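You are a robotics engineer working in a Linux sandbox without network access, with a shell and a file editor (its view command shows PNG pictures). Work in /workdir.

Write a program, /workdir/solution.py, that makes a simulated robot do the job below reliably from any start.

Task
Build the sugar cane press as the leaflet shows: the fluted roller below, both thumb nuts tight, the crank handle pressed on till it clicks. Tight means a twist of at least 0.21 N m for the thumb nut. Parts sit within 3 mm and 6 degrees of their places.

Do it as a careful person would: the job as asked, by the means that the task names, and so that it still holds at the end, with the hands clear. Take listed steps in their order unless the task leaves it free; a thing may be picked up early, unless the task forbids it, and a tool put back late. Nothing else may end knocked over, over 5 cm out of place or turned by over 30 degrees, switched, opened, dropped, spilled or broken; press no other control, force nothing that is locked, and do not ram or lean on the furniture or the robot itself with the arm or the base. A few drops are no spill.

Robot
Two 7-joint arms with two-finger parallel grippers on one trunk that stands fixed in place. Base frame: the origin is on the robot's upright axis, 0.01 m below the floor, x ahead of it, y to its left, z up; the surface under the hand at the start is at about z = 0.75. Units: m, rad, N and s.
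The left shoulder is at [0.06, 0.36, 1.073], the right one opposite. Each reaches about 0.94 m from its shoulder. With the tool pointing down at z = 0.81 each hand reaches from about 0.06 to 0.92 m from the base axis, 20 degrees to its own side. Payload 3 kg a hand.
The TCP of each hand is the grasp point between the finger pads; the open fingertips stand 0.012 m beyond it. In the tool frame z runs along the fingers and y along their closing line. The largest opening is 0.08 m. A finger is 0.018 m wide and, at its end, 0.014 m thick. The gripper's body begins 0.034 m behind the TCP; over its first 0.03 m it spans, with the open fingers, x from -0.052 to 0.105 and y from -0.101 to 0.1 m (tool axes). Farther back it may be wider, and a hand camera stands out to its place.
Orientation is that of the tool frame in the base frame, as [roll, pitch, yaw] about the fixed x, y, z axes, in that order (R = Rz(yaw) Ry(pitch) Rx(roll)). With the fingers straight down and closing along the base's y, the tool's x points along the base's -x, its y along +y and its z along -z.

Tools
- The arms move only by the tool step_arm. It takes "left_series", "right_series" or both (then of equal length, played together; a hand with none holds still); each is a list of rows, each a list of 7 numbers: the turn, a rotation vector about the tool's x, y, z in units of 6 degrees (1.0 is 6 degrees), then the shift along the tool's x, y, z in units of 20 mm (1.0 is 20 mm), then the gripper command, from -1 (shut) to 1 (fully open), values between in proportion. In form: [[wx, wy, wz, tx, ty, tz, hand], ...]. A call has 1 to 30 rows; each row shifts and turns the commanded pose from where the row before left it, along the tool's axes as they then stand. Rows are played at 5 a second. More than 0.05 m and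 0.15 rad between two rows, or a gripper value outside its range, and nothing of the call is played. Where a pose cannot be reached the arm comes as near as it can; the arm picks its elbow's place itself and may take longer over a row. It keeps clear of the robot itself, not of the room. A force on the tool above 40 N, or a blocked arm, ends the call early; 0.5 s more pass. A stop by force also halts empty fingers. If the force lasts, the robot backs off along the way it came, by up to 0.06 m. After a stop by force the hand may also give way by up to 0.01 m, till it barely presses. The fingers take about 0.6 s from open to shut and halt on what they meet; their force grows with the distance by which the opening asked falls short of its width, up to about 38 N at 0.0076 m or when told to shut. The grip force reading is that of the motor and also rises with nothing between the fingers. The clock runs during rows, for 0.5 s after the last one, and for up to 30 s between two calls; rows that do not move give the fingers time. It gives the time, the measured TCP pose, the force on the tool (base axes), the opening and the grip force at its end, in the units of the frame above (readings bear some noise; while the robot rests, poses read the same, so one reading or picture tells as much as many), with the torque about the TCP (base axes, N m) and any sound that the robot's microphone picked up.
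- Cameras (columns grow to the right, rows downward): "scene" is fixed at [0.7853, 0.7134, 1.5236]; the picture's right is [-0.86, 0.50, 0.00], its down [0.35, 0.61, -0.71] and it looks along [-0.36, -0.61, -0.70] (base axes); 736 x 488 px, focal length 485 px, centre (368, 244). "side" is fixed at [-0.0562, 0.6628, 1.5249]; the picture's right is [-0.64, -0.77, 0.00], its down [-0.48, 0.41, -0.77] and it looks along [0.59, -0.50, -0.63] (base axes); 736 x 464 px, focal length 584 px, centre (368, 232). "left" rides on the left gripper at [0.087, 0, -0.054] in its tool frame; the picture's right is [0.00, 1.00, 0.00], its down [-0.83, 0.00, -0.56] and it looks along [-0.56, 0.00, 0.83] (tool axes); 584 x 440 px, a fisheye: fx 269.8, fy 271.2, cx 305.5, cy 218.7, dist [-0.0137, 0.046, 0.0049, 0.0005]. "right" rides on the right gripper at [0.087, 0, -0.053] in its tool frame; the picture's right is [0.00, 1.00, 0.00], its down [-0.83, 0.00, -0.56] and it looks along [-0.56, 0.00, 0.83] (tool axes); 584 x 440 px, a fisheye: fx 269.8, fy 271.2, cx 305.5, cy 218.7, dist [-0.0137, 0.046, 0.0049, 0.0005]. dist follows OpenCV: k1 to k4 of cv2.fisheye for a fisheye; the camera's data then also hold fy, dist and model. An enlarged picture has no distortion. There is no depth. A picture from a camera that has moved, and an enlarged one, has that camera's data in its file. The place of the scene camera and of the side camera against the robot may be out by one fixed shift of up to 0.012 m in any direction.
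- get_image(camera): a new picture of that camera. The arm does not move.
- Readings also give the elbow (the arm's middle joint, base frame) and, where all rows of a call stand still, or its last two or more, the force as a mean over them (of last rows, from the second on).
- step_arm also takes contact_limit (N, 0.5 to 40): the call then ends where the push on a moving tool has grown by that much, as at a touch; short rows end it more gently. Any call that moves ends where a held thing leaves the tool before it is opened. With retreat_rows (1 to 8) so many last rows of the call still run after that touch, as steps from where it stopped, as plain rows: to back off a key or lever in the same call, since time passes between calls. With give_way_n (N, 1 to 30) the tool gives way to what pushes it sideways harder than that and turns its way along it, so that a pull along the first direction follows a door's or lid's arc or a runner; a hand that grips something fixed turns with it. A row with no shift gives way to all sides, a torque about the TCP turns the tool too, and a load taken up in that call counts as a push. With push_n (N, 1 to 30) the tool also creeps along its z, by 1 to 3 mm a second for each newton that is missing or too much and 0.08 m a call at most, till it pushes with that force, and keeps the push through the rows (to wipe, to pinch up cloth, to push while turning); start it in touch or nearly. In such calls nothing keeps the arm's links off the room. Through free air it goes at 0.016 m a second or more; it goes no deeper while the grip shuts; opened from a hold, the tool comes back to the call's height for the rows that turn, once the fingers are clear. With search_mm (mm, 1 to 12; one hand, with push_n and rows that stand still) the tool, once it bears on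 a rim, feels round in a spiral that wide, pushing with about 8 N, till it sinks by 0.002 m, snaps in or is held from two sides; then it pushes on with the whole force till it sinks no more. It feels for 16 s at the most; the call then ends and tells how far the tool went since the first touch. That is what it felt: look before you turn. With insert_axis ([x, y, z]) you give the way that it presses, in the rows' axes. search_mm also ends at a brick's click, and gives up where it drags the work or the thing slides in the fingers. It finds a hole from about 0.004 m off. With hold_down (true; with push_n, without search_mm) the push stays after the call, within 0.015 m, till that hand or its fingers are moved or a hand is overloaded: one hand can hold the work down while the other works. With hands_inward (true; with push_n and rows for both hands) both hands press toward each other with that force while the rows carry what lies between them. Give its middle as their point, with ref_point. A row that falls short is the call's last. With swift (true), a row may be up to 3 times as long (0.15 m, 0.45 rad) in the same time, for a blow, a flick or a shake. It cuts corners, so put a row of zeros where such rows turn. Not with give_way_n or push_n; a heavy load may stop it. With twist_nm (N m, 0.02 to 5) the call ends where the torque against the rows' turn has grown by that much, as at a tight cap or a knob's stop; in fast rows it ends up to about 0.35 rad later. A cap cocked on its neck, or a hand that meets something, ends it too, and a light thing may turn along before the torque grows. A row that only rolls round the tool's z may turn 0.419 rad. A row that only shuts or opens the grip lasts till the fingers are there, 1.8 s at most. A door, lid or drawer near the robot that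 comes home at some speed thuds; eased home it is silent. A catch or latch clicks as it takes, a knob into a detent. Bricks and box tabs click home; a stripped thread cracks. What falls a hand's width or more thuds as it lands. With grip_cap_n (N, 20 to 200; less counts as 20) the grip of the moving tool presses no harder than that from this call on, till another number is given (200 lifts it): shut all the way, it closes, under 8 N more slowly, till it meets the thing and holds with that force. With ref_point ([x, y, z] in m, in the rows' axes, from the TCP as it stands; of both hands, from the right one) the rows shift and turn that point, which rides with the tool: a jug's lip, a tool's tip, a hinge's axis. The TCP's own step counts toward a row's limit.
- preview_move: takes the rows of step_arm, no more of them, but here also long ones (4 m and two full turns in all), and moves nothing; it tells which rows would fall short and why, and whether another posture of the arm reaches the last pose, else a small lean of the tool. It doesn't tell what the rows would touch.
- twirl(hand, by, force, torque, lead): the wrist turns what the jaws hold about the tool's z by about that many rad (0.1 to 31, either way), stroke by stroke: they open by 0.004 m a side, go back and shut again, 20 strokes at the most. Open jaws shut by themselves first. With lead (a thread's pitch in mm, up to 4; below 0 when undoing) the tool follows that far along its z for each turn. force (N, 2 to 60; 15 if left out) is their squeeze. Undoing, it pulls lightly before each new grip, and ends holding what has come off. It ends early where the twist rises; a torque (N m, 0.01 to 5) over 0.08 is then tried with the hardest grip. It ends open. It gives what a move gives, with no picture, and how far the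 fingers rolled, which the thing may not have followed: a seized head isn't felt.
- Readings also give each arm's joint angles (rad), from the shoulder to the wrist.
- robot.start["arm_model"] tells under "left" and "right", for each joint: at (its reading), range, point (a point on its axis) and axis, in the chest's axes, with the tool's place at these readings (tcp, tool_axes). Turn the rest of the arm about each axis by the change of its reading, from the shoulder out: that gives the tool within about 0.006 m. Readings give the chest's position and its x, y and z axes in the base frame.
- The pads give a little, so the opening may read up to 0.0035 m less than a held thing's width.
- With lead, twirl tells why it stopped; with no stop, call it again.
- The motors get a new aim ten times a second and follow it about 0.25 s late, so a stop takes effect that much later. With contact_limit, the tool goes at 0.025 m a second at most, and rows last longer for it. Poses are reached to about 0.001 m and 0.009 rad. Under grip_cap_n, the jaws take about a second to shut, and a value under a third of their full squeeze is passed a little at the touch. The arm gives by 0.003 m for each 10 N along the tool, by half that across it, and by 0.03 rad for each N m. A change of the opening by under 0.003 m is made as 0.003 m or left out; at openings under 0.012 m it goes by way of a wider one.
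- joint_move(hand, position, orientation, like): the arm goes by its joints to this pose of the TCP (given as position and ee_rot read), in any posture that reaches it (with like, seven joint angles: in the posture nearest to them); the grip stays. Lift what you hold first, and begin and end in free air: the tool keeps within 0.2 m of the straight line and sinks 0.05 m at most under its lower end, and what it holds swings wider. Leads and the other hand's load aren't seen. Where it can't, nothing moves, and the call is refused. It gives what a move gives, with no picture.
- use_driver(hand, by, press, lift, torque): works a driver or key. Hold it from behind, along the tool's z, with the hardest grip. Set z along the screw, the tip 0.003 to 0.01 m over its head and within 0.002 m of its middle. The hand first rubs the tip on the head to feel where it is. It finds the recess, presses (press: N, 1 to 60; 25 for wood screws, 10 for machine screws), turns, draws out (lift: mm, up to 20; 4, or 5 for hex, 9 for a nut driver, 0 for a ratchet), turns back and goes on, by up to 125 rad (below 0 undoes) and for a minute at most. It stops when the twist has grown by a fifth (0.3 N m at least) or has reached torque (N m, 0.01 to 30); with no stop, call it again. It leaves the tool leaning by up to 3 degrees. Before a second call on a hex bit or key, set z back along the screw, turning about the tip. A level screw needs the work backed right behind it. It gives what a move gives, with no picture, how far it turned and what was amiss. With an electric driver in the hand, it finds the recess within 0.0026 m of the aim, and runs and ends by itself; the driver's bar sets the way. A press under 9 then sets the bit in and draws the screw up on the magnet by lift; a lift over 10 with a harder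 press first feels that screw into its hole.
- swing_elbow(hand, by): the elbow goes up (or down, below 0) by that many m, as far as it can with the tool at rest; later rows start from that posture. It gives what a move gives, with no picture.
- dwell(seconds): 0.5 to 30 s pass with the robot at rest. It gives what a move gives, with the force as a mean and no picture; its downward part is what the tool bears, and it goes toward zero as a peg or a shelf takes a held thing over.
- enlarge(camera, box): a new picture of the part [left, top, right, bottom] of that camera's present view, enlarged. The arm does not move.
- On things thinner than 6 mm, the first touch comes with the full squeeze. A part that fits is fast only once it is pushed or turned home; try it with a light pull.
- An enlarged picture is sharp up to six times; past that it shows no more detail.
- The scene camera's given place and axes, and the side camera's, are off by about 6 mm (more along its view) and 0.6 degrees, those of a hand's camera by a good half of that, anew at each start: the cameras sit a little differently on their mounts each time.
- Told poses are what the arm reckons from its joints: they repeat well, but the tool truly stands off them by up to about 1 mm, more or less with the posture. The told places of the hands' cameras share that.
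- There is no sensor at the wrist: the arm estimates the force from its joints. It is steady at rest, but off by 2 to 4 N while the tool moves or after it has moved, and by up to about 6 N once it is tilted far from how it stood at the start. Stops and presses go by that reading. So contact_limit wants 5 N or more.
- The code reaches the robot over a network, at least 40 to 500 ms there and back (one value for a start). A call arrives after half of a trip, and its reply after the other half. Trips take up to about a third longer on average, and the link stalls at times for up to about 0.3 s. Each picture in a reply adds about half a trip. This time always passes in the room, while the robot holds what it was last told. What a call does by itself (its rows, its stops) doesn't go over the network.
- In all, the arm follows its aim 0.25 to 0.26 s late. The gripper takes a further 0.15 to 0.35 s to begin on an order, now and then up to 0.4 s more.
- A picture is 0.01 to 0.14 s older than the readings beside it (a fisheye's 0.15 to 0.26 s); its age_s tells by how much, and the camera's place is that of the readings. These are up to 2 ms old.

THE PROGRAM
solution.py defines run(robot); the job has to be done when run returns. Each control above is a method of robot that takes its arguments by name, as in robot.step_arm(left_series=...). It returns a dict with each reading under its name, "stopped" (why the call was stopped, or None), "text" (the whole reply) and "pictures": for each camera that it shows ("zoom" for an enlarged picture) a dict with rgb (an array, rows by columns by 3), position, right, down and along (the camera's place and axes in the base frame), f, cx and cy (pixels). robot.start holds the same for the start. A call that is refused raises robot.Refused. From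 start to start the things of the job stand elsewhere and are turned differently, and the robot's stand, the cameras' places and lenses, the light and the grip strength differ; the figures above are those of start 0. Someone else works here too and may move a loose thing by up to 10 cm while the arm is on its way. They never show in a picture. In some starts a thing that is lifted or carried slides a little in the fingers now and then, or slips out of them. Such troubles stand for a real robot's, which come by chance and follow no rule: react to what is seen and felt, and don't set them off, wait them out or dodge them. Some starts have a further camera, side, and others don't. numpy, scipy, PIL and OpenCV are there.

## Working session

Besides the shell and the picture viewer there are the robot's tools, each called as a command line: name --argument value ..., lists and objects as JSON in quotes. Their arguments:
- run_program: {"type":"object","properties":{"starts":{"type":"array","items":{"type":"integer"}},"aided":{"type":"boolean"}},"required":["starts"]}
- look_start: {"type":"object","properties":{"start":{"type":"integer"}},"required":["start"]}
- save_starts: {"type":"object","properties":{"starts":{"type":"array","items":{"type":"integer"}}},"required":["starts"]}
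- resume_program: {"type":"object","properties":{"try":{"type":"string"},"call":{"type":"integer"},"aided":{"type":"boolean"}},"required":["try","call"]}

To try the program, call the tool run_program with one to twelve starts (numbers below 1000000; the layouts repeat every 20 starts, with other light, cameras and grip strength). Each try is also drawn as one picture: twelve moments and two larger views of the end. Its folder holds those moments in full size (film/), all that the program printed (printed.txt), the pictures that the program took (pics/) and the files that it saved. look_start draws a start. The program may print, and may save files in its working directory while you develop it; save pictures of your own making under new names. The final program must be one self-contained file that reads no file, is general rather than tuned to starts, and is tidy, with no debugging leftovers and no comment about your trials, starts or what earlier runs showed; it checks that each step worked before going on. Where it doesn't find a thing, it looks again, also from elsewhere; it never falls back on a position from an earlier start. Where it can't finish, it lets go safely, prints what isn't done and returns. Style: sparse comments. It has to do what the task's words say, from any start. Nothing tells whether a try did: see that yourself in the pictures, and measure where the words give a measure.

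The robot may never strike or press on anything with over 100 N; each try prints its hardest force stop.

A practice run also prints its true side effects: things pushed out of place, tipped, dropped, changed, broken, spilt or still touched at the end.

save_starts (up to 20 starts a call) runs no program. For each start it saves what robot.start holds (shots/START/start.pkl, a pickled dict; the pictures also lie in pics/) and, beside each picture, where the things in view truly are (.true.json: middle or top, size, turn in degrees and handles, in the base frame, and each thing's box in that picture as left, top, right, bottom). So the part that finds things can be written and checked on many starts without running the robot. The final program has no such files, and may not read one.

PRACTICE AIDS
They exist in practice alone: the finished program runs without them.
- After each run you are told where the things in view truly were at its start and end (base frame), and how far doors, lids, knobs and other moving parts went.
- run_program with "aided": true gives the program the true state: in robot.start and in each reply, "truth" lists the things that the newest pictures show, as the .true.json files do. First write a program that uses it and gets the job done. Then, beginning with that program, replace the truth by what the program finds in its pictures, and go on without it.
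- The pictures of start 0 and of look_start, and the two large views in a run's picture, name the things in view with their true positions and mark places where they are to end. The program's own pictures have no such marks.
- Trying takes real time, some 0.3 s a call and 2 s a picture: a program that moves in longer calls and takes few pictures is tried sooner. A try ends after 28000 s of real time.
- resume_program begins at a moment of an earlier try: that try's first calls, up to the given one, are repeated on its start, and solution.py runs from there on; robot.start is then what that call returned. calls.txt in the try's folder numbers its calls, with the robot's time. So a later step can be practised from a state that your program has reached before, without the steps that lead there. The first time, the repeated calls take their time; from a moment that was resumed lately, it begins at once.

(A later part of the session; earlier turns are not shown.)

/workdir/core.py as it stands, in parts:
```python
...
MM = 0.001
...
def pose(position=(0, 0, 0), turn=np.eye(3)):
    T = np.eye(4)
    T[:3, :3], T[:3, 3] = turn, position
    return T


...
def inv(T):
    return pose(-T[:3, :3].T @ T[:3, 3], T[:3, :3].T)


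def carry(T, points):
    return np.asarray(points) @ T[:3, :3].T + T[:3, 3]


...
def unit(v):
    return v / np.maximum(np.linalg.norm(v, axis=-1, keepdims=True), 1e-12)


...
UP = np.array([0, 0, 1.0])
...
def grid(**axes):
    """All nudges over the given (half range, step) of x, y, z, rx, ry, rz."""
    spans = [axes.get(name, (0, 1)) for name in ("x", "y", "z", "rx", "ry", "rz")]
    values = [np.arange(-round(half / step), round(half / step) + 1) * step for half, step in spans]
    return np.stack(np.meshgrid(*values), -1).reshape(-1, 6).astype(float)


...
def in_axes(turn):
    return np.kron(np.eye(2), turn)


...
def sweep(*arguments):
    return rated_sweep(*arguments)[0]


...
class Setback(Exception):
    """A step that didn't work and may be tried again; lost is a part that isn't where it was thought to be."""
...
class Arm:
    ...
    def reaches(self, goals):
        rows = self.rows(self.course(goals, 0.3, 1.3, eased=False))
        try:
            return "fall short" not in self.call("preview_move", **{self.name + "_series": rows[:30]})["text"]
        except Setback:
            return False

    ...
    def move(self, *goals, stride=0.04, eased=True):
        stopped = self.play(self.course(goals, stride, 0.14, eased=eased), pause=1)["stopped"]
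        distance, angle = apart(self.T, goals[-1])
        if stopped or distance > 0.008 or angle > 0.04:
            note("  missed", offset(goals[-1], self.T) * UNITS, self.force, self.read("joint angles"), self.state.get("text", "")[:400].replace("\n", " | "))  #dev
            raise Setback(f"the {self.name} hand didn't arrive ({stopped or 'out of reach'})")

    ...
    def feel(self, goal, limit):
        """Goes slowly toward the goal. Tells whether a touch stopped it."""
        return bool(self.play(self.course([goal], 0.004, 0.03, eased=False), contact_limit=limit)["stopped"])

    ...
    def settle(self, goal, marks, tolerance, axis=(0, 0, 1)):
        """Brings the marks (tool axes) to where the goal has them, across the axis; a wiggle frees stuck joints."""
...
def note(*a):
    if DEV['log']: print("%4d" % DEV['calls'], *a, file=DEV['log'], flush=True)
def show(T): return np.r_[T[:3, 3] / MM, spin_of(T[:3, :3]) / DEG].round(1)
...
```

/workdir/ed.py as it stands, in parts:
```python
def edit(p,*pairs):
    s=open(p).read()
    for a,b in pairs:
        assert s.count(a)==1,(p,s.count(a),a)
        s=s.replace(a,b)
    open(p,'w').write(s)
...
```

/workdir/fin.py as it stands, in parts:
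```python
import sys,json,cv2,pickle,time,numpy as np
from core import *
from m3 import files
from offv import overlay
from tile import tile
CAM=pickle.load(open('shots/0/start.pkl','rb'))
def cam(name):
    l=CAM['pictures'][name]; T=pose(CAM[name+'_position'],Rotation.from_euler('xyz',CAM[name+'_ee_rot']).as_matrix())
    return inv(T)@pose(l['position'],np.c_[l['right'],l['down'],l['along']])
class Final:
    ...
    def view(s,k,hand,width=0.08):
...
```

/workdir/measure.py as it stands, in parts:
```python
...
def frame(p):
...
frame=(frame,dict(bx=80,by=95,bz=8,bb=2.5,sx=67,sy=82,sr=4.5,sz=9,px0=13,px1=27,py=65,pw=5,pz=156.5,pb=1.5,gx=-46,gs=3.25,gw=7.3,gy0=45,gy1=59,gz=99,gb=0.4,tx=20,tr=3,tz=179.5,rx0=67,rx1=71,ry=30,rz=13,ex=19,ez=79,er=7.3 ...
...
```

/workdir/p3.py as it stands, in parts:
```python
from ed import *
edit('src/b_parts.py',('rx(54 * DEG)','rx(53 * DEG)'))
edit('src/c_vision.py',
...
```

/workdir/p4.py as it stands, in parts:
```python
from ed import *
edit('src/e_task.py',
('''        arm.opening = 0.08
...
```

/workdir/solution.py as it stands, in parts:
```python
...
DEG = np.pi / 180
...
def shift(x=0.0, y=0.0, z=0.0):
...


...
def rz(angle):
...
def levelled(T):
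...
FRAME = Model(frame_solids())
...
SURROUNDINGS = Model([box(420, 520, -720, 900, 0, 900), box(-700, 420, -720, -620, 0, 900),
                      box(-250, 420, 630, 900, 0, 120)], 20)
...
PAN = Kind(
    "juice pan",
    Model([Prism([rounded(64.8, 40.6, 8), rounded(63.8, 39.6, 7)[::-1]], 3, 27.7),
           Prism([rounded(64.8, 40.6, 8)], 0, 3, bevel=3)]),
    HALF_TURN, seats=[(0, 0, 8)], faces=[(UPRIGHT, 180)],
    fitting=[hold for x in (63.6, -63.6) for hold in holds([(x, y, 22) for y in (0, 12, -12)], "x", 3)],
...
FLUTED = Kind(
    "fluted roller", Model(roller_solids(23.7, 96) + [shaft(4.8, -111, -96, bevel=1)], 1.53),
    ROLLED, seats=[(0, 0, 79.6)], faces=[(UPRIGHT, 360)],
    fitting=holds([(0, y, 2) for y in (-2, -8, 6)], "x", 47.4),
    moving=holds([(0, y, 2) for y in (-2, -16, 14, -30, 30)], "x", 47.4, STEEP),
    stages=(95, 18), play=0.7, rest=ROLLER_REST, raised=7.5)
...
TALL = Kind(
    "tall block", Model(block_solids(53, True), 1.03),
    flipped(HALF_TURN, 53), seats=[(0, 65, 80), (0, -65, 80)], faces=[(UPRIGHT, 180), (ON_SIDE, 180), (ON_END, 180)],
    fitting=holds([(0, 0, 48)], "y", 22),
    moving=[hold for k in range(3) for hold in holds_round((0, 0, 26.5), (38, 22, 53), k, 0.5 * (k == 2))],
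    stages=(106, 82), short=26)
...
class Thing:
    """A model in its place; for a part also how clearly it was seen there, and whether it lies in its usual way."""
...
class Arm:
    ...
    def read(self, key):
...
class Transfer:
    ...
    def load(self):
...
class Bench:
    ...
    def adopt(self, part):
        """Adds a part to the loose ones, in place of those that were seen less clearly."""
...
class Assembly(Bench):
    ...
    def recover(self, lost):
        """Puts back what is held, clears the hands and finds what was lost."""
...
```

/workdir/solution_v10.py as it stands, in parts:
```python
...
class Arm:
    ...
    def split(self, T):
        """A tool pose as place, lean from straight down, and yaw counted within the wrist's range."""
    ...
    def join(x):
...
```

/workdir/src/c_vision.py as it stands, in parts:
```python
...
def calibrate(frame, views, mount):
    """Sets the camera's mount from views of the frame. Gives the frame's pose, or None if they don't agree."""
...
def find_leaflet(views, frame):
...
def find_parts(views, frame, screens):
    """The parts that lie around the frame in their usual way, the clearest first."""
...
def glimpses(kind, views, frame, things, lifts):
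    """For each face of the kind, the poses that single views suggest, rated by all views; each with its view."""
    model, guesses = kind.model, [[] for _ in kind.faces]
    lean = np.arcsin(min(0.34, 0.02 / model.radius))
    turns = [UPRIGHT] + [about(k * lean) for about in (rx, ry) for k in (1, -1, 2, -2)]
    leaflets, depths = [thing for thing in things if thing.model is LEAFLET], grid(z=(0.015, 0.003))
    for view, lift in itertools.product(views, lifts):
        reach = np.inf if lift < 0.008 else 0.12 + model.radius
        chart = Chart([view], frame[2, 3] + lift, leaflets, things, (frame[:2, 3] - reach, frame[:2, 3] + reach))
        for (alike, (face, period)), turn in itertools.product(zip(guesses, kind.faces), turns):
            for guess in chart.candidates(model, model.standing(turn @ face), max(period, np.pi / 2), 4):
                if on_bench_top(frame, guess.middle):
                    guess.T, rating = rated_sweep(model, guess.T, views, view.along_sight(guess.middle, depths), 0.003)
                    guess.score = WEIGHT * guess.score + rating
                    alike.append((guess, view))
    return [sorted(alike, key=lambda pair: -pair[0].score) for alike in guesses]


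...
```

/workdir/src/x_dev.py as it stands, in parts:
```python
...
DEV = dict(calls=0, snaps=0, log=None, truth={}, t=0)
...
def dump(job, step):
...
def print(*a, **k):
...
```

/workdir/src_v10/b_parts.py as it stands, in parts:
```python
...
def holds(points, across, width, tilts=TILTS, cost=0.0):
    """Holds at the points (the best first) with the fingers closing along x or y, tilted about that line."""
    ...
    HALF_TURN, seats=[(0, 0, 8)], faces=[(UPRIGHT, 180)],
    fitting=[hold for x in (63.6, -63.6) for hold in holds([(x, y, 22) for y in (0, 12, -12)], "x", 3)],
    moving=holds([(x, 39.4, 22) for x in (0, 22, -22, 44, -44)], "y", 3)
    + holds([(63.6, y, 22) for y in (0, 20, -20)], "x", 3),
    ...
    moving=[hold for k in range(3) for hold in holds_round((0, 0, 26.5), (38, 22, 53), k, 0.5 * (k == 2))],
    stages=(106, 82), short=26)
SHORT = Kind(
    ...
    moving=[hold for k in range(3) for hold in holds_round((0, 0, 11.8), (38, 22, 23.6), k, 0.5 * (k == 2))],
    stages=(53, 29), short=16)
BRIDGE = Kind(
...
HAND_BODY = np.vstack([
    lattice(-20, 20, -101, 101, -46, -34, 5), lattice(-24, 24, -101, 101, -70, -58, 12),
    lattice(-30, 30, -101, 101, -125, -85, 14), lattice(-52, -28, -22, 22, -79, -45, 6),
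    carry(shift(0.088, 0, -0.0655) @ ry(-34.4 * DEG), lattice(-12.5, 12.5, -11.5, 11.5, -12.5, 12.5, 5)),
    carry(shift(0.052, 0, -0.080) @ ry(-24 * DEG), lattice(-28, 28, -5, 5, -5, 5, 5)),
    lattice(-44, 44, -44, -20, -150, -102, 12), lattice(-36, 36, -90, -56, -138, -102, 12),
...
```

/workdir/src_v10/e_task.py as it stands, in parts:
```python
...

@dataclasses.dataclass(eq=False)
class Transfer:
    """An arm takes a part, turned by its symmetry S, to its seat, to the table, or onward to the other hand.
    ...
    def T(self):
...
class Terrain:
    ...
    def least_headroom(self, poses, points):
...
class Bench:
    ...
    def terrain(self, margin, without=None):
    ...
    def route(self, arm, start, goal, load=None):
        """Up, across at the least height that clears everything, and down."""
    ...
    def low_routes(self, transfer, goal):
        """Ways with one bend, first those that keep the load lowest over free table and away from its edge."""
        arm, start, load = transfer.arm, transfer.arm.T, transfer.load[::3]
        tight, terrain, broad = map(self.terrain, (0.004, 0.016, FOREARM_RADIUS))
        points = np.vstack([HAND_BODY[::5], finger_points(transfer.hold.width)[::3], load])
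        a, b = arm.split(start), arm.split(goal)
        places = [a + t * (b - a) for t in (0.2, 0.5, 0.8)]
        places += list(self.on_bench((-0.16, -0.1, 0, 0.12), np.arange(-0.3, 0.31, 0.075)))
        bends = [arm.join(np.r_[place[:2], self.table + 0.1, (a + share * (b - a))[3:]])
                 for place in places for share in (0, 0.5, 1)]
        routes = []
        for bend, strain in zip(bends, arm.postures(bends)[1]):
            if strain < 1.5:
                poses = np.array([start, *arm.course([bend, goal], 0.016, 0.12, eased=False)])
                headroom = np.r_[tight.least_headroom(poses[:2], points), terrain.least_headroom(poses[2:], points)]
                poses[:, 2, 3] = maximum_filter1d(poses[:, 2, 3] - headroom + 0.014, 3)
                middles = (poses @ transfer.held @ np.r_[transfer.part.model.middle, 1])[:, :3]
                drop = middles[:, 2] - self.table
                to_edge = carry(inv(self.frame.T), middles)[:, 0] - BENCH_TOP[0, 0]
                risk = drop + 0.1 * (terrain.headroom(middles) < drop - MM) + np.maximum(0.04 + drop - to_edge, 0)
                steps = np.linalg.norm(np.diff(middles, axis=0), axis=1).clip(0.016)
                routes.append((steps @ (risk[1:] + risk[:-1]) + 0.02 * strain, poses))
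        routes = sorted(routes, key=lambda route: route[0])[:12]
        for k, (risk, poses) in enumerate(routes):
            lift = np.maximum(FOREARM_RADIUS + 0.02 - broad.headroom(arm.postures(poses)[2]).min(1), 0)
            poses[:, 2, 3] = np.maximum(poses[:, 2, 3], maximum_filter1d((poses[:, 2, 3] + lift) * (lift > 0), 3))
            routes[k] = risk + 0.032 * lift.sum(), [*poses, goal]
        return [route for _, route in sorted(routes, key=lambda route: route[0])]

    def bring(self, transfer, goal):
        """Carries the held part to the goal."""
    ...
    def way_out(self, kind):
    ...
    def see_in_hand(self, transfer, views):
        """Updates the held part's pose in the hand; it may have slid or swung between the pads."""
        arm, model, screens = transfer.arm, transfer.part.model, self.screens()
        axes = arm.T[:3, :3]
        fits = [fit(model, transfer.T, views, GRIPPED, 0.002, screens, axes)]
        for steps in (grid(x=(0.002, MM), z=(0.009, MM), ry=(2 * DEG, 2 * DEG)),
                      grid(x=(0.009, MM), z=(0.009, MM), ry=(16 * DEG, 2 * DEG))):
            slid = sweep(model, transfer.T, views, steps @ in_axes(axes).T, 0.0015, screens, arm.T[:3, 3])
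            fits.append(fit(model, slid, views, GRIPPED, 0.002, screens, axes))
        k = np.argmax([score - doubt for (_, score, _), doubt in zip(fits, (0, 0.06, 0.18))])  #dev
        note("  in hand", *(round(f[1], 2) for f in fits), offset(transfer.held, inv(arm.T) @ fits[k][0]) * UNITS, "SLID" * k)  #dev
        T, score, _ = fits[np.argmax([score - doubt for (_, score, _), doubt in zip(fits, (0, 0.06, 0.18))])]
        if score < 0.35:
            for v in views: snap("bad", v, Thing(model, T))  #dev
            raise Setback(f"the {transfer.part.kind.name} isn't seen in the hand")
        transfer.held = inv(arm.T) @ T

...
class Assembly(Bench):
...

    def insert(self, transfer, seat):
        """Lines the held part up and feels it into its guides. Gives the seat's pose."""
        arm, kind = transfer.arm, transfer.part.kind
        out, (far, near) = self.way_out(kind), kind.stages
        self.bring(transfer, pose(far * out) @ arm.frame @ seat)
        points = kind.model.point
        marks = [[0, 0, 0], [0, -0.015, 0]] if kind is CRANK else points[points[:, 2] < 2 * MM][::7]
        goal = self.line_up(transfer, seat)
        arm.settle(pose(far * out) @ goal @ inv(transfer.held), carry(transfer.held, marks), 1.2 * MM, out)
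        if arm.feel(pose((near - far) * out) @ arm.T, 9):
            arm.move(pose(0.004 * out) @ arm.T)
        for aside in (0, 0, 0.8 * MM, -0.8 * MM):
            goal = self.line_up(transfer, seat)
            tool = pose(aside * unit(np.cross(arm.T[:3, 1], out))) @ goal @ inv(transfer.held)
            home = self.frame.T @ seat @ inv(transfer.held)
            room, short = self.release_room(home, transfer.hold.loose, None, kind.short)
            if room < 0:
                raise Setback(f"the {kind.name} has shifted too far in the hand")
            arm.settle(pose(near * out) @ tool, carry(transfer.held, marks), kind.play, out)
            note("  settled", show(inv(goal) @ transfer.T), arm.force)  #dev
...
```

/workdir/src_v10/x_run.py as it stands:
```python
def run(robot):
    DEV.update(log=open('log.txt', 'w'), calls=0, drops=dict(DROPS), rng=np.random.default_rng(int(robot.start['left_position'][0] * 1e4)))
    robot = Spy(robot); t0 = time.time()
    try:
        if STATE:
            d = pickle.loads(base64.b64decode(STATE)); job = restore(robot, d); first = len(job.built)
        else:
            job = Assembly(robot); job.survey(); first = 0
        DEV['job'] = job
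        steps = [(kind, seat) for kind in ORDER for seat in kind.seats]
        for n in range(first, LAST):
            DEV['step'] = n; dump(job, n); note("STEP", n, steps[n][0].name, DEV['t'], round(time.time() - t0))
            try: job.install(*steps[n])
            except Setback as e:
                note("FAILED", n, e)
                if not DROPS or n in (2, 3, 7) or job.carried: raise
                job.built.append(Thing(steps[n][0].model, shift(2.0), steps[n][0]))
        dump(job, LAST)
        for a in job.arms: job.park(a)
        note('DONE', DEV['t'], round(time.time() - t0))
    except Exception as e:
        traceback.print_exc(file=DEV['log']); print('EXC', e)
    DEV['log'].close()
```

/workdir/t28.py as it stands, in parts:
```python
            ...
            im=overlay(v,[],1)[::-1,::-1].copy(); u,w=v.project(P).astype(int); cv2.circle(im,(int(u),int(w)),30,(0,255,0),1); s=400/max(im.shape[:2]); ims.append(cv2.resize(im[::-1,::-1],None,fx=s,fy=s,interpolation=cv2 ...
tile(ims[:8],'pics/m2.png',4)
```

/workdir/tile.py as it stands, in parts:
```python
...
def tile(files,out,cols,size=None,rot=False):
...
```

```bash
cd /workdir && sed -i 's/guess.score = WEIGHT \* guess.score + rating/guess.score = rating + guess.score \/ 2/' src/c_vision.py && sed -i '/^WEIGHT=/d' src/x_dev.py && python3 mk.py 12 && cat > t43.py <<'E'
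from fin import *
import types,core
st=pickle.load(open('shots/329/start.pkl','rb'))
job=Assembly(types.SimpleNamespace(start=st))
R=Final('051_start329'); F0=shift(.649,-.226,.734)@rz(3*DEG)
for a,c in zip(job.arms,((8,11,14,17),(33,36,39,42))): a.frame=R.calibrate(a.name,c,F0); a.mount=R.mount[a.name]
F=levelled(a.frame); job.frame=Thing(FRAME,F); job.table=F[2,3]
V=[R.view(k,'right') for k in (20,23,26,29)]+[R.view(k,'left') for k in (45,48,51,54)]
job.leaflet=find_leaflet(V,F); job.fixed=[job.frame,job.leaflet,Thing(SURROUNDINGS,F)]
for p in find_parts(V,F,job.fixed[:2]): job.adopt(p)
job.fixed+=[Thing(p.kind.rest,p.T) for p in job.loose if p.kind.rest]
print([(p.kind.name,round(p.score,2)) for p in job.loose])
job.loose=[p for p in job.loose if p.kind not in (PAN,FLUTED,TALL)]
job.built=[Thing(k.model,F@k.seats[0],k) for k in (PAN,FLUTED,TALL)]
DEV.update(log=sys.stdout,calls=161); os.chdir('runs/051_start329'); dump(job,3)
E
python3 t43.py && python3 mk.py 5 051_start329 3 && python3 - <<'E'
s=open('/workdir/solution.py').read()
s=s.replace("        DEV['job'] = job\n","        DEV['job'] = job\n        job.recover(Thing(TALL.model, job.frame.T @ TALL.seats[1], TALL))\n")
open('/workdir/solution.py','w').write(s)
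E
```

```text
[('juice pan', np.float64(0.97)), ('thumb nut', np.float64(0.96)), ('fluted roller', np.float64(0.94)), ('top bridge', np.float64(0.91)), ('thumb nut', np.float64(0.91)), ('smooth roller', np.float64(0.9)), ('feed plate', np.float64(0.81)), ('crank handle', np.float64(0.8)), ('short block', np.float64(0.77)), ('tall block', np.float64(0.74)), ('short block', np.float64(0.73)), ('tall block', np.float64(0.71))]
resume at call 161
```

resume_program --try "051_start329" --call 161

```text
start 329: the program ran to its end; ended at 510 s after 86 calls; force stops 0; side effects: none; picture: runs/053_start329/film.png
truly, at the start (base frame, m): juice pan middle [0.495, 0.165, 0.748], turned -23.0 degrees; fluted roller middle [0.729, -0.52, 0.765], turned -162.0 degrees; smooth roller middle [0.799, -0.47, 0.765], turned -159.0 degrees; tall block middle [0.678, 0.229, 0.76], turned -178.0 degrees; short block middle [0.558, -0.062, 0.745], turned -53.0 degrees; tall block middle [0.572, 0.039, 0.76], turned 159.0 degrees; short block middle [0.491, -0.114, 0.745], turned 103.0 degrees; top bridge middle [0.759, 0.015, 0.747], turned -17.0 degrees; feed plate middle [0.63, 0.134, 0.79], turned -61.0 degrees; thumb nut middle [0.51, -0.21, 0.744], turned 78.0 degrees; thumb nut middle [0.594, -0.384, 0.744], turned 164.0 degrees; crank handle middle [0.48, -0.588, 0.746], turned 3.0 degrees; plate rest middle [0.63, 0.134, 0.746], turned -61.0 degrees; palm knob middle [0.499, 0.457, 0.751], turned -87.0 degrees
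truly, at the end (base frame, m): juice pan middle [0.649, -0.226, 0.756], turned 93.0 degrees; fluted roller middle [0.65, -0.243, 0.813], turned 3.0 degrees; smooth roller middle [0.649, -0.226, 0.866], turned 2.0 degrees; tall block middle [0.652, -0.291, 0.84], turned -87.0 degrees; short block middle [0.558, -0.062, 0.745], turned -53.0 degrees; tall block middle [0.646, -0.161, 0.84], turned -87.0 degrees; short block middle [0.512, -0.153, 0.745], turned -63.0 degrees; top bridge middle [0.759, 0.015, 0.747], turned -17.0 degrees; feed plate middle [0.63, 0.134, 0.79], turned -61.0 degrees; thumb nut middle [0.51, -0.21, 0.744], turned 78.0 degrees; thumb nut middle [0.594, -0.384, 0.744], turned 164.0 degrees; crank handle middle [0.48, -0.588, 0.746], turned 3.0 degrees
```

```bash
cd /workdir && cp solution_v10.py solution.py; cut -c1-170 runs/053_start329/log.txt | head -40; python3 - <<'E'
import cv2,glob
from tile import tile
ims=[]
for f in sorted(glob.glob('runs/051_start329/film/*.png'))[:6]:
    im=cv2.imread(f); h,w=im.shape[:2]; im=cv2.resize(im[int(h*.2):int(h*.72),int(w*.3):int(w*.68)],(420,380),interpolation=cv2.INTER_CUBIC); cv2.putText(im,f[-11:],(4,16),0,.55,(255,255,0),2); ims.append(im)
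tile(ims,'pics/m2.png',3)
E
```

```text
 171   gone short block 0.05
 171   guess tall block 0.52 [  37.8 -247.9   26.6   88.9   16.2   16.2]
 189   gone short block 0.03
 189   guess tall block 0.83 [  -1.1 -112.3  102.1  -70.4   67.8   67.2]
 198   found tall block [  -1.  -112.4  101.8  -70.6   67.4   67.2] 0.9
 198 STEP 3 tall block 401.7 135
 198   plan right  cost 1.08 width 0.022 [ 654. -333.  836.   52.    1.    0.   95.] [ 653. -291.  862.   -2.   38.    0.    3.]
 201   sighted 0.89 [ 0.25 -0.17  0.07  0.   -0.   -0.12]
 203   sighted 0.93 [ 0.09 -0.04 -0.23 -0.    0.    0.11]
 207   gripped [ 0.13  0.6  -0.02  0.08  0.06 -0.14] width 21.8 32.0
 208   carry 27 [213, 216, 129, 83, 60, 63, 146, 230, 242]
 212   in hand 0.83 0.83 0.83 [-0.82 -0.03 -0.65 -0.07 -0.2   0.21] 
 212   frame 0.89 [-0.11  0.31  0.06  0.03  0.01 -0.01]
 215   in hand 0.84 0.83 0.83 [-0.11  0.39  0.14 -0.04  0.09 -0.01] 
 215   frame 0.76 [-0.14  0.31  0.38  0.04  0.01 -0.01]
 216   settled [ 0.2  0.2 81.8 -0.3  0.1  0.1] [-1.6  1.1 -1. ]
 217   lowered [-0.3 -0.2 11.6 -0.3  0.   0.1] [-0.4  0.2 -1.3] wanted 11
 221   seated 0.89 [-0.5 -0.4  0.  -0.   0.   0.1] high 0.89 [-0.3 -0.2  0.3  0.2 -0.2  0.1]
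 221 STEP 4 smooth roller 461.8 199
 221   plan right  cost 0.10 width 0.048 [ 800. -470.  767.    0.    0.    0.  114.] [ 649. -226.  869.    0.    0.    0.   93.]
 224   sighted 0.85 [-0.86  0.07  1.   -0.07 -0.03 -0.11]
 226   sighted 0.74 [-0.16  0.32  0.24 -0.07 -0.03 -0.01]
 230   gripped [ 0.21 -0.29  0.62 -0.18 -0.05  0.04] width 47.3 31.8
 231   carry 25 [53, 53, 53, 45, 137, 183, 201, 211, 176]
 234   in hand 0.87 0.87 0.87 [-0.45 -0.12 -0.12  0.    0.3   0.  ] 
 234   frame 0.88 [0.15 0.34 0.57 0.08 0.03 0.04]
 238   in hand 0.12 0.88 0.88 [ 0.54  0.06  4.28 -0.01 -0.07 -0.14] SLID
 238   frame 0.9 [0.09 0.18 0.52 0.07 0.   0.05]
 240   settled [ 0.  -0.2 17.6  0.1  0.2 -0.3] [-1.2  0.1 -5.6]
 241   lowered [ 0.4 -0.6 -0.3 -0.1  0.2 -0.3] [-3.3 -1.   0.8] wanted 0
 245   seated 0.81 [-0.1 -0.4  0.  -0.   0.  -0.3] high 0.86 [-0.1 -0.6  0.5 -0.5 -0.1 -0.3]
 247 DONE 510.4 244
```

View /workdir/pics/m2.png

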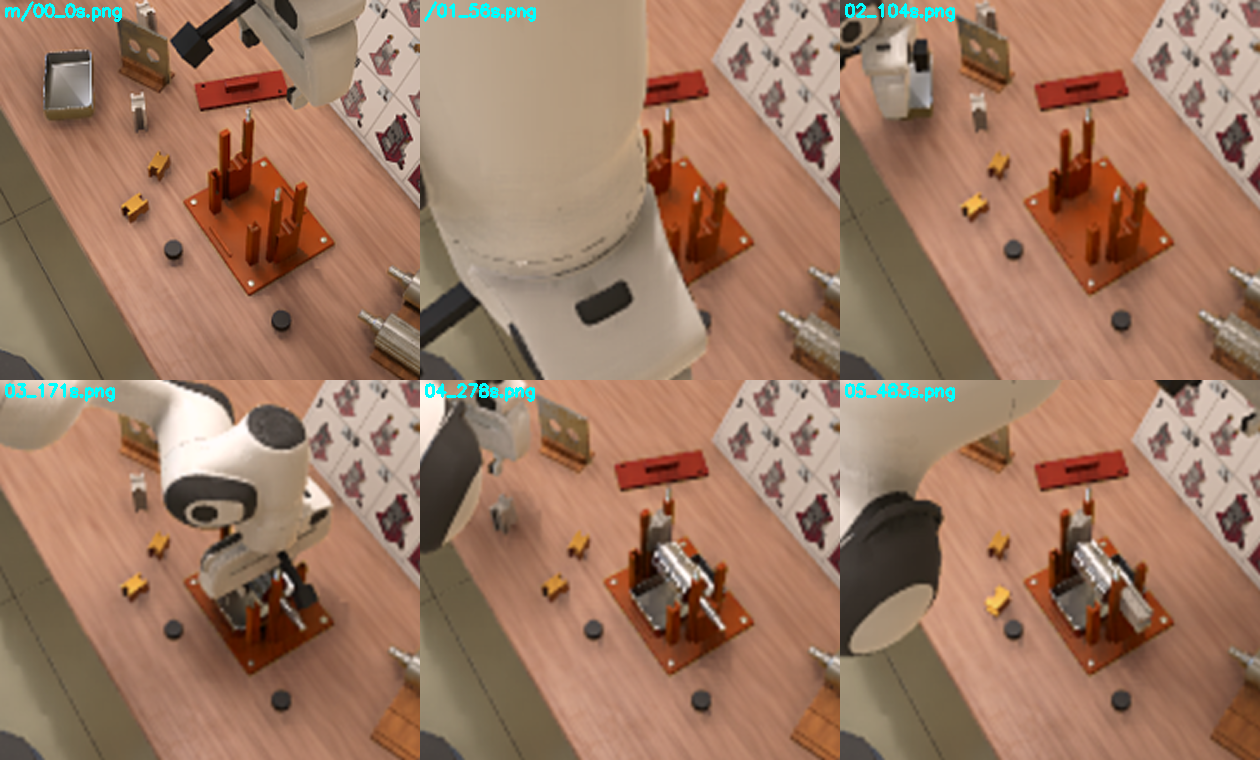

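```bash
cd /workdir && cat > solution.py <<'E'
def run(robot):
    s=robot.start
    print(s['text'][:500])
    r=robot.get_image(camera='right'); q=robot.get_image(camera='scene')
    for x in (r['truth'],q['truth']):
        for t in (sum(x.values(), []) if isinstance(x, dict) else x):
            if 'block' in t['name']: print(t['name'],t['centre'],t['tilt'],t['yaw'])
E
```

```text
(no output)
```

resume_program --try "051_start329" --call 156 --aided true

```text
start 329: the program ran to its end; ended at 296 s after 2 calls; force stops 0; side effects: cp spacer is still touched; picture: runs/054_start329/film.png
truly, at the start (base frame, m): juice pan middle [0.495, 0.165, 0.748], turned -23.0 degrees; fluted roller middle [0.729, -0.52, 0.765], turned -162.0 degrees; smooth roller middle [0.799, -0.47, 0.765], turned -159.0 degrees; tall block middle [0.678, 0.229, 0.76], turned -178.0 degrees; short block middle [0.558, -0.062, 0.745], turned -53.0 degrees; tall block middle [0.572, 0.039, 0.76], turned 159.0 degrees; short block middle [0.491, -0.114, 0.745], turned 103.0 degrees; top bridge middle [0.759, 0.015, 0.747], turned -17.0 degrees; feed plate middle [0.63, 0.134, 0.79], turned -61.0 degrees; thumb nut middle [0.51, -0.21, 0.744], turned 78.0 degrees; thumb nut middle [0.594, -0.384, 0.744], turned 164.0 degrees; crank handle middle [0.48, -0.588, 0.746], turned 3.0 degrees; plate rest middle [0.63, 0.134, 0.746], turned -61.0 degrees; palm knob middle [0.499, 0.457, 0.751], turned -87.0 degrees
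truly, at the end (base frame, m): juice pan middle [0.649, -0.226, 0.756], turned 93.0 degrees; fluted roller middle [0.65, -0.243, 0.813], turned 3.0 degrees; smooth roller middle [0.799, -0.47, 0.765], turned -157.0 degrees; tall block middle [0.648, -0.278, 0.939], turned -86.0 degrees; short block middle [0.558, -0.062, 0.745], turned -53.0 degrees; tall block middle [0.645, -0.161, 0.84], turned -87.0 degrees; short block middle [0.512, -0.153, 0.745], turned -63.0 degrees; top bridge middle [0.759, 0.015, 0.747], turned -17.0 degrees; feed plate middle [0.63, 0.134, 0.79], turned -61.0 degrees; thumb nut middle [0.51, -0.21, 0.744], turned 78.0 degrees; thumb nut middle [0.594, -0.384, 0.744], turned 164.0 degrees; crank handle middle [0.48, -0.588, 0.746], turned 3.0 degrees; roller rest middle [0.76, -0.487, 0.74], turned -66.0 degrees; cane press leaflet middle [0.976, -0.176, 0.866], turned -88.0 degrees
time_s: 296.0
left_position: [0.35, 0.5602, 1.2947]
left_ee_rot: [-3.14, 0.002, -3.138]
left_wrist_force: [1.5, -2.4, -1.8]
left_moment: [0.29, 0.15, -0.05]
left_width: 0.0376
left_finger_force: 0.0
left_joint angles: [-0.572, -0.599, -0.021, 2.068, -0.01, 1.67, -0.588]
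left_elbow: [-0.0328, 0.3021, 1.381]
right_position: [0.6437, -0.2804, 0.9744]
right_ee_rot: [3.138, -0.248, -3.049]
right_wrist_force: [-1.4, 2.0, -1.6]
right_moment: [-0.27, 0.0, 0.04]
right_width: 0.0212
right_finger_force: 32
tall block [0.648, -0.278, 0.939] 5 -86.0
short block [0.558, -0.062, 0.745] 0 -53.0
tall block [0.645, -0.161, 0.84] 0 -87.0
short block [0.512, -0.153, 0.745] 90 -63.0
tall block [0.648, -0.278, 0.939] 5 -86.0
short block [0.558, -0.062, 0.745] 0 -53.0
tall block [0.645, -0.161, 0.84] 0 -87.0
short block [0.512, -0.153, 0.745] 90 -63.0
```

resume_program --try "051_start329" --call 154 --aided true

```text
start 329: the program ran to its end; ended at 289 s after 2 calls; force stops 0; side effects: cp spacer is still touched; picture: runs/055_start329/film.png
truly, at the start (base frame, m): juice pan middle [0.495, 0.165, 0.748], turned -23.0 degrees; fluted roller middle [0.729, -0.52, 0.765], turned -162.0 degrees; smooth roller middle [0.799, -0.47, 0.765], turned -159.0 degrees; tall block middle [0.678, 0.229, 0.76], turned -178.0 degrees; short block middle [0.558, -0.062, 0.745], turned -53.0 degrees; tall block middle [0.572, 0.039, 0.76], turned 159.0 degrees; short block middle [0.491, -0.114, 0.745], turned 103.0 degrees; top bridge middle [0.759, 0.015, 0.747], turned -17.0 degrees; feed plate middle [0.63, 0.134, 0.79], turned -61.0 degrees; thumb nut middle [0.51, -0.21, 0.744], turned 78.0 degrees; thumb nut middle [0.594, -0.384, 0.744], turned 164.0 degrees; crank handle middle [0.48, -0.588, 0.746], turned 3.0 degrees; plate rest middle [0.63, 0.134, 0.746], turned -61.0 degrees; palm knob middle [0.499, 0.457, 0.751], turned -87.0 degrees
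truly, at the end (base frame, m): juice pan middle [0.649, -0.226, 0.756], turned 93.0 degrees; fluted roller middle [0.65, -0.243, 0.813], turned 3.0 degrees; smooth roller middle [0.799, -0.47, 0.765], turned -157.0 degrees; tall block middle [0.473, 0.044, 0.76], turned -56.0 degrees; short block middle [0.558, -0.062, 0.745], turned -53.0 degrees; tall block middle [0.645, -0.161, 0.84], turned -87.0 degrees; short block middle [0.491, -0.114, 0.745], turned 103.0 degrees; top bridge middle [0.759, 0.015, 0.747], turned -17.0 degrees; feed plate middle [0.63, 0.134, 0.79], turned -61.0 degrees; thumb nut middle [0.51, -0.21, 0.744], turned 78.0 degrees; thumb nut middle [0.594, -0.384, 0.744], turned 164.0 degrees; crank handle middle [0.48, -0.588, 0.746], turned 3.0 degrees; plate rest middle [0.63, 0.134, 0.746], turned -61.0 degrees; palm knob middle [0.499, 0.457, 0.751], turned -87.0 degrees
time_s: 288.8
left_position: [0.3501, 0.5602, 1.2947]
left_ee_rot: [-3.14, 0.002, -3.138]
left_wrist_force: [0.0, -1.8, -0.4]
left_mean force: [0.03, -1.78, -0.38]
left_moment: [0.22, 0.04, -0.05]
left_width: 0.0376
left_finger_force: 0.0
left_joint angles: [-0.572, -0.599, -0.021, 2.068, -0.01, 1.67, -0.588]
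left_elbow: [-0.0332, 0.302, 1.3809]
right_position: [0.4735, 0.044, 0.7798]
right_ee_rot: [-3.14, -0.246, -2.547]
right_wrist_force: [0.0, 0.9, -1.2]
right_mean force: [0.01, 0.88, -1.11]

tall block [0.473, 0.044, 0.76] 0 -56.0
short block [0.558, -0.062, 0.745] 0 -53.0
tall block [0.645, -0.161, 0.84] 0 -87.0
short block [0.491, -0.114, 0.745] 0 103.0
tall block [0.473, 0.044, 0.76] 0 -56.0
short block [0.558, -0.062, 0.745] 0 -53.0
tall block [0.645, -0.161, 0.84] 0 -87.0
short block [0.491, -0.114, 0.745] 0 103.0
```

```bash
cd /workdir && cp solution_v10.py solution.py; python3 - <<'E'
import glob,re,numpy as np
o=[]
for f in sorted(glob.glob('runs/0[2-5]*/log.txt')):
    k=None
    for l in open(f):
        w=l.split()
        if w[1:2]==['STEP']: k=w[3][:5]
        if 'in hand' in l and '[' in l:
            v=np.array(l.split('[')[1].split(']')[0].split(),float)
            if np.linalg.norm(v[:3])>2.5 or np.abs(v[3:]).max()>2.5: o.append('%s %s %s'%(f[5:8]+f[-12:-8],k,v.round(0).astype(int).tolist()))
print(len(o)); print('\n'.join(' | '.join(o[i:i+3]) for i in range(0,len(o),3)))
E
```

```text
39
031t146 flute [1, 0, 3, 0, 2, 0] | 031t154 top [0, 0, 3, 0, 0, 0] | 031t156 flute [0, 0, 3, 0, 1, 0]
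032t161 juice [-4, 0, 2, 0, -3, 0] | 032t163 tall [3, 1, 6, 0, -1, 1] | 032t163 feed [1, 0, 4, 0, 0, 0]
032t169 smoot [0, 0, 6, 0, 0, 0] | 032t173 flute [-2, 0, 3, 0, -8, 0] | 032t175 thumb [-3, 0, 1, 0, -2, 0]
032t179 juice [-2, 0, 2, 0, -2, 0] | 032t179 smoot [0, 0, 7, 0, 0, 0] | 032t179 short [3, 1, -2, 0, 0, 0]
032t179 crank [-1, 1, 6, 1, 3, -1] | 035t181 short [0, 0, 3, 0, 1, 0] | 035t181 top [-1, 0, 7, 0, 0, 0]
036t208 thumb [-3, 0, 1, 0, -2, 0] | 036t214 flute [1, 0, 4, 0, 1, 0] | 036t214 short [-1, 0, 4, 0, 1, 0]
036t214 thumb [1, 0, 9, 0, -3, 0] | 036t214 thumb [-3, 0, 3, 0, 2, 0] | 036t216 flute [1, 0, -3, 0, -1, 0]
036t218 smoot [0, 0, 4, 0, -2, 0] | 037t220 short [-1, 0, 6, 1, -1, -1] | 037t222 thumb [-6, 0, 4, 0, -4, 0]
037t224 short [2, 0, -2, 0, 0, 0] | 037t230 short [2, 0, -2, 0, 0, 0] | 037t232 juice [-2, 0, 5, 0, 3, 0]
037t232 tall [-13, 0, 10, 0, 0, 0] | 037t232 short [0, 0, 3, 0, 0, 0] | 037t238 feed [1, 0, 2, 0, 0, 0]
037t238 crank [0, 0, 2, 0, -3, 0] | 040t247 tall [0, 0, 4, 0, 1, 0] | 040t251 top [-1, 0, -1, 0, -3, 0]
040t251 top [-1, 0, -1, 0, -3, 0] | 040t251 top [-1, 0, 0, 0, -3, 0] | 040t251 top [-1, 0, -1, 0, -3, 0]
040t253 tall [0, 0, 11, 0, 0, 0] | 040t255 thumb [-5, 0, 4, 0, 0, 0] | 053t329 smoot [1, 0, 4, 0, 0, 0]
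```

```bash
cd /workdir && ls runs/054_start329/pics runs/055_start329/pics; python3 - <<'E'
import cv2,glob
from tile import tile
ims=[cv2.resize(cv2.imread(sorted(glob.glob('runs/%s_start329/pics/*_right.png'%r))[-1])[::-1,::-1][20:300,130:430],None,fx=1.8,fy=1.8) for r in ('055','054')]
tile(ims,'pics/m2.png',2)
E
```

```text
runs/054_start329/pics:
189_right.json
189_right.png
190_scene.json
190_scene.png

runs/055_start329/pics:
186_right.json
186_right.png
187_scene.json
187_scene.png
```

View /workdir/pics/m2.png

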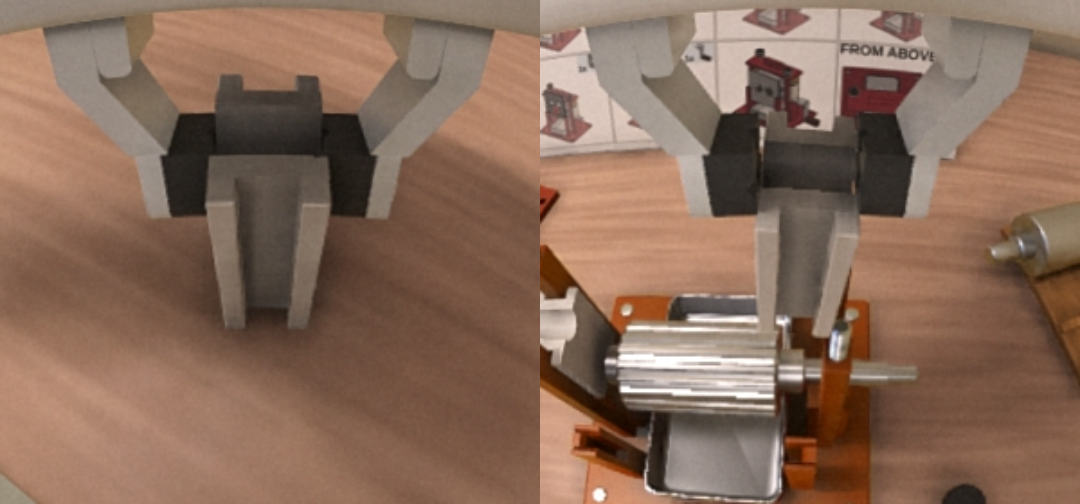

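```bash
cd /workdir && cat > p5.py <<'E'
from ed import *
edit('src/b_parts.py',
('''    fitting=[hold for x in (63.6, -63.6) for hold in holds([(x, y, 22) for y in (0, 12, -12)], "x", 3)],
''','''    fitting=holds([(-63.6, y, 22) for y in (0, 12, -12)], "x", 3)
    + holds([(63.6, y, 22) for y in (0, 12, -12)], "x", 3, cost=1.5),
'''),
('stages=(106, 82), short=26','stages=(118, 82), short=26'),
('stages=(53, 29), short=16','stages=(60, 29), short=16'))
edit('src/e_task.py',
('''@dataclasses.dataclass(eq=False)
''','''HEADROOM = 0.024


@dataclasses.dataclass(eq=False)
'''),
('poses[:, 2, 3] - headroom + 0.014, 3)','poses[:, 2, 3] - headroom + HEADROOM, 3)'),
('''        for steps in (grid(x=(0.002, MM), z=(0.009, MM), ry=(2 * DEG, 2 * DEG)),
                      grid(x=(0.009, MM), z=(0.009, MM), ry=(16 * DEG, 2 * DEG))):
            slid = sweep(model, transfer.T, views, steps @ in_axes(axes).T, 0.0015, screens, arm.T[:3, 3])
''','''        sunk = np.r_[0.005 * unit(axes[2, 1] * axes[:, 1] - UP), 0, 0, 0]
        for steps in (grid(x=(0.003, MM), z=(0.012, MM), ry=(2 * DEG, 2 * DEG)),
                      grid(x=(0.011, MM), z=(0.013, MM), ry=(16 * DEG, 2 * DEG))):
            slid = sweep(model, transfer.T, views, sunk + steps @ in_axes(axes).T, 0.0015, screens, arm.T[:3, 3])
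'''),
('''    def insert(self, transfer, seat):
        """Lines the held part up and feels it into its guides. Gives the seat's pose."""
        arm, kind = transfer.arm, transfer.part.kind
        out, (far, near) = self.way_out(kind), kind.stages
        self.bring(transfer, pose(far * out) @ arm.frame @ seat)
''','''    def way_in(self, transfer):
        """The held part's offsets from its seat on the last of its way. The pan goes in low, like a drawer."""
        arm, kind, home = transfer.arm, transfer.part.kind, transfer.goal @ inv(transfer.held)
        far, near = np.outer(kind.stages, self.way_out(kind))
        if kind is PAN and transfer.hold.G[0, 3] < 0:
            front, points = -0.14 * self.frame.T[:3, 0], np.vstack([HAND_BODY, transfer.load])
            poses = [pose(share * front) @ home for share in np.linspace(0, 1, 8)]
            lift = (HEADROOM - min(*self.terrain(0.016, self.frame).least_headroom(poses, points), 0)) * UP
            note("  drawer", lift[2] / MM)  #dev
            if arm.reaches([*self.route(arm, arm.T, pose(front + lift) @ home), home]):
                return front + lift, lift, near
        return far, near

    def insert(self, transfer, seat):
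        """Lines the held part up and feels it into its guides. Gives the seat's pose."""
        arm, kind = transfer.arm, transfer.part.kind
        way, out, near = self.way_in(transfer), self.way_out(kind), kind.stages[1]
        self.bring(transfer, pose(way[0]) @ arm.frame @ seat)
'''),
('''        arm.settle(pose(far * out) @ goal @ inv(transfer.held), carry(transfer.held, marks), 1.2 * MM, out)
        if arm.feel(pose((near - far) * out) @ arm.T, 9):
            arm.move(pose(0.004 * out) @ arm.T)
''','''        arm.settle(pose(way[0]) @ goal @ inv(transfer.held), carry(transfer.held, marks), 1.2 * MM, out)
        for leg in np.diff(way, axis=0):
            if arm.feel(pose(leg) @ arm.T, 9):
                arm.move(pose(-0.004 * unit(leg)) @ arm.T)
                if abs(leg @ out) < MM:
                    raise Setback(f"the {kind.name} was stopped on its way in")
            note("  leg", show(inv(goal) @ transfer.T), arm.force)  #dev
'''))
E
PYTHONPATH=. python3 p5.py && python3 mk.py 1 && timeout 550 python3 lay.py 0 1 2 3 4 5 6 7 8 9 > l0.txt & cd /workdir; sleep 3; timeout 550 python3 lay.py 10 11 12 13 14 15 16 17 18 19 > l1.txt; wait; cat l0.txt l1.txt | cut -c1-200
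```

```text
0 ju:R0.6 fl:L0.2 ta:R0.4 ta:L1.4 sm:R0.0 sh:R0.4 sh:L0.5 to:R0.3 th:R0.6 th:R0.8 fe:L0.8 cr:L0.3
1 ju:L0.8 fl:R0.9 ta:L0.3 ta:R0.3 sm:R0.3 sh:L0.5 sh:L0.7 to:R0.6 th:R0.8 th:R0.8 fe:L0.7 cr:R1.0
2 ju:R0.8 fl:R0.4 ta:L0.4 ta:L(ta)2.3>R0.3 9s sm:R0.1 sh:R0.4 sh:L0.6 to:R0.3 th:R0.8 th:R0.8 fe:R0.7 cr:L0.5
3 ju:L0.6 fl:R0.4 ta:L0.3 ta:R0.3 sm:R0.3 sh:R0.4 sh:L0.5 to:R0.3 th:R0.8 th:R0.8 fe:L0.7 cr:R0.8
4 ju:R0.8 fl:R0.5 ta:L(ta)2.5>L0.3 20s ta:L(ta)2.6>R0.3 9s sm:R0.2 sh:L0.4 sh:L0.6 to:R0.3 th:R0.6 th:R0.8 fe:R0.7 cr:R0.8
5 ju:L0.9 fl:L0.2 ta:R0.4 ta:R0.3 sm:L0.1 sh:R0.4 sh:R(sh)2.9>R0.4 15s to:L0.7 th:R0.6 th:R0.8 fe:L0.7 cr:L0.8
6 ju:R0.8 fl:L0.2 ta:L0.4 ta:L0.3 sm:L0.3 sh:R0.4 sh:R0.6 to:L0.3 th:R0.5 th:R0.8 fe:L0.7 cr:L(cr)2.9>R0.4 13s
7 ju:R0.7 fl:R0.5 ta:L0.3 ta:R0.3 sm:R0.2 sh:L0.4 sh:R0.6 to:R0.7 th:R0.8 th:R0.8 fe:R0.7 cr:R0.9
8 ju:L0.6 fl:R0.2 ta:L0.3 ta:R0.3 sm:R0.0 sh:L0.4 sh:L0.8 to:R0.5 th:R0.8 th:R(th)3.2>R0.4 11s fe:L0.7 cr:R0.8
9 ju:R0.6 fl:R0.1 ta:L0.3 ta:R0.3 sm:R0.0 sh:L0.4 sh:R0.4 to:R0.4 th:R0.6 th:R0.8 fe:R0.7 cr:R0.6
10 ju:L0.7 fl:R0.2 ta:L0.3 ta:R0.3 sm:R0.0 sh:R0.4 sh:L0.5 to:R0.3 th:R0.4 th:R0.8 fe:L0.7 cr:R0.8
11 ju:L0.7 fl:R0.6 ta:L0.3 ta:L0.4 sm:R0.2 sh:L0.4 sh:L(sh)2.5>L0.4 12s to:R0.3 th:R0.8 th:R0.8 fe:R0.7 cr:R0.8
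12 ju:R0.8 fl:R0.5 ta:L0.5 ta:L0.4 sm:R0.1 sh:R0.4 sh:L0.5 to:R0.3 th:R0.9 th:R0.9 fe:R0.7 cr:R0.9
13 ju:R0.7 fl:R0.5 ta:L0.5 ta:R0.3 sm:R0.1 sh:L0.5 sh:R(sh)2.5>R0.4 13s to:R0.3 th:R0.4 th:R0.8 fe:L0.7 cr:R0.9
14 ju:R0.6 fl:R0.2 ta:L0.3 ta:R0.3 sm:R0.0 sh:L0.4 sh:L0.9 to:R0.3 th:R0.7 th:R0.8 fe:L0.7 cr:R0.7
15 ju:L0.4 fl:L0.6 ta:L0.3 ta:R0.3 sm:R0.5 sh:L0.4 sh:L0.6 to:R0.4 th:R0.7 th:R0.8 fe:R0.7 cr:L1.2
16 ju:L0.5 fl:R0.2 ta:R0.3 ta:R(ta)3.4>R0.3 8s sm:R0.4 sh:R0.5 sh:R0.5 to:L(to)2.9>R0.3 th:R0.6 th:R0.8 fe:R0.7 cr:R0.5
17 ju:R0.8 fl:R0.8 ta:L0.4 ta:R0.6 sm:R0.3 sh:L0.5 sh:R0.6 to:R0.5 th:R0.6 th:R0.8 fe:R0.7 cr:L0.3
18 ju:R0.8 fl:R0.5 ta:L0.3 ta:L0.4 sm:R0.2 sh:L0.4 sh:R0.6 to:R0.3 th:R0.6 th:R1.5 fe:R0.7 cr:R0.9
19 ju:R0.9 fl:R0.8 ta:L0.4 ta:R0.3 sm:R0.3 sh:R0.5 sh:L0.8 to:R(to)2.3>R0.3 th:R0.6 th:R1.2 fe:R0.7 cr:R1.0
```

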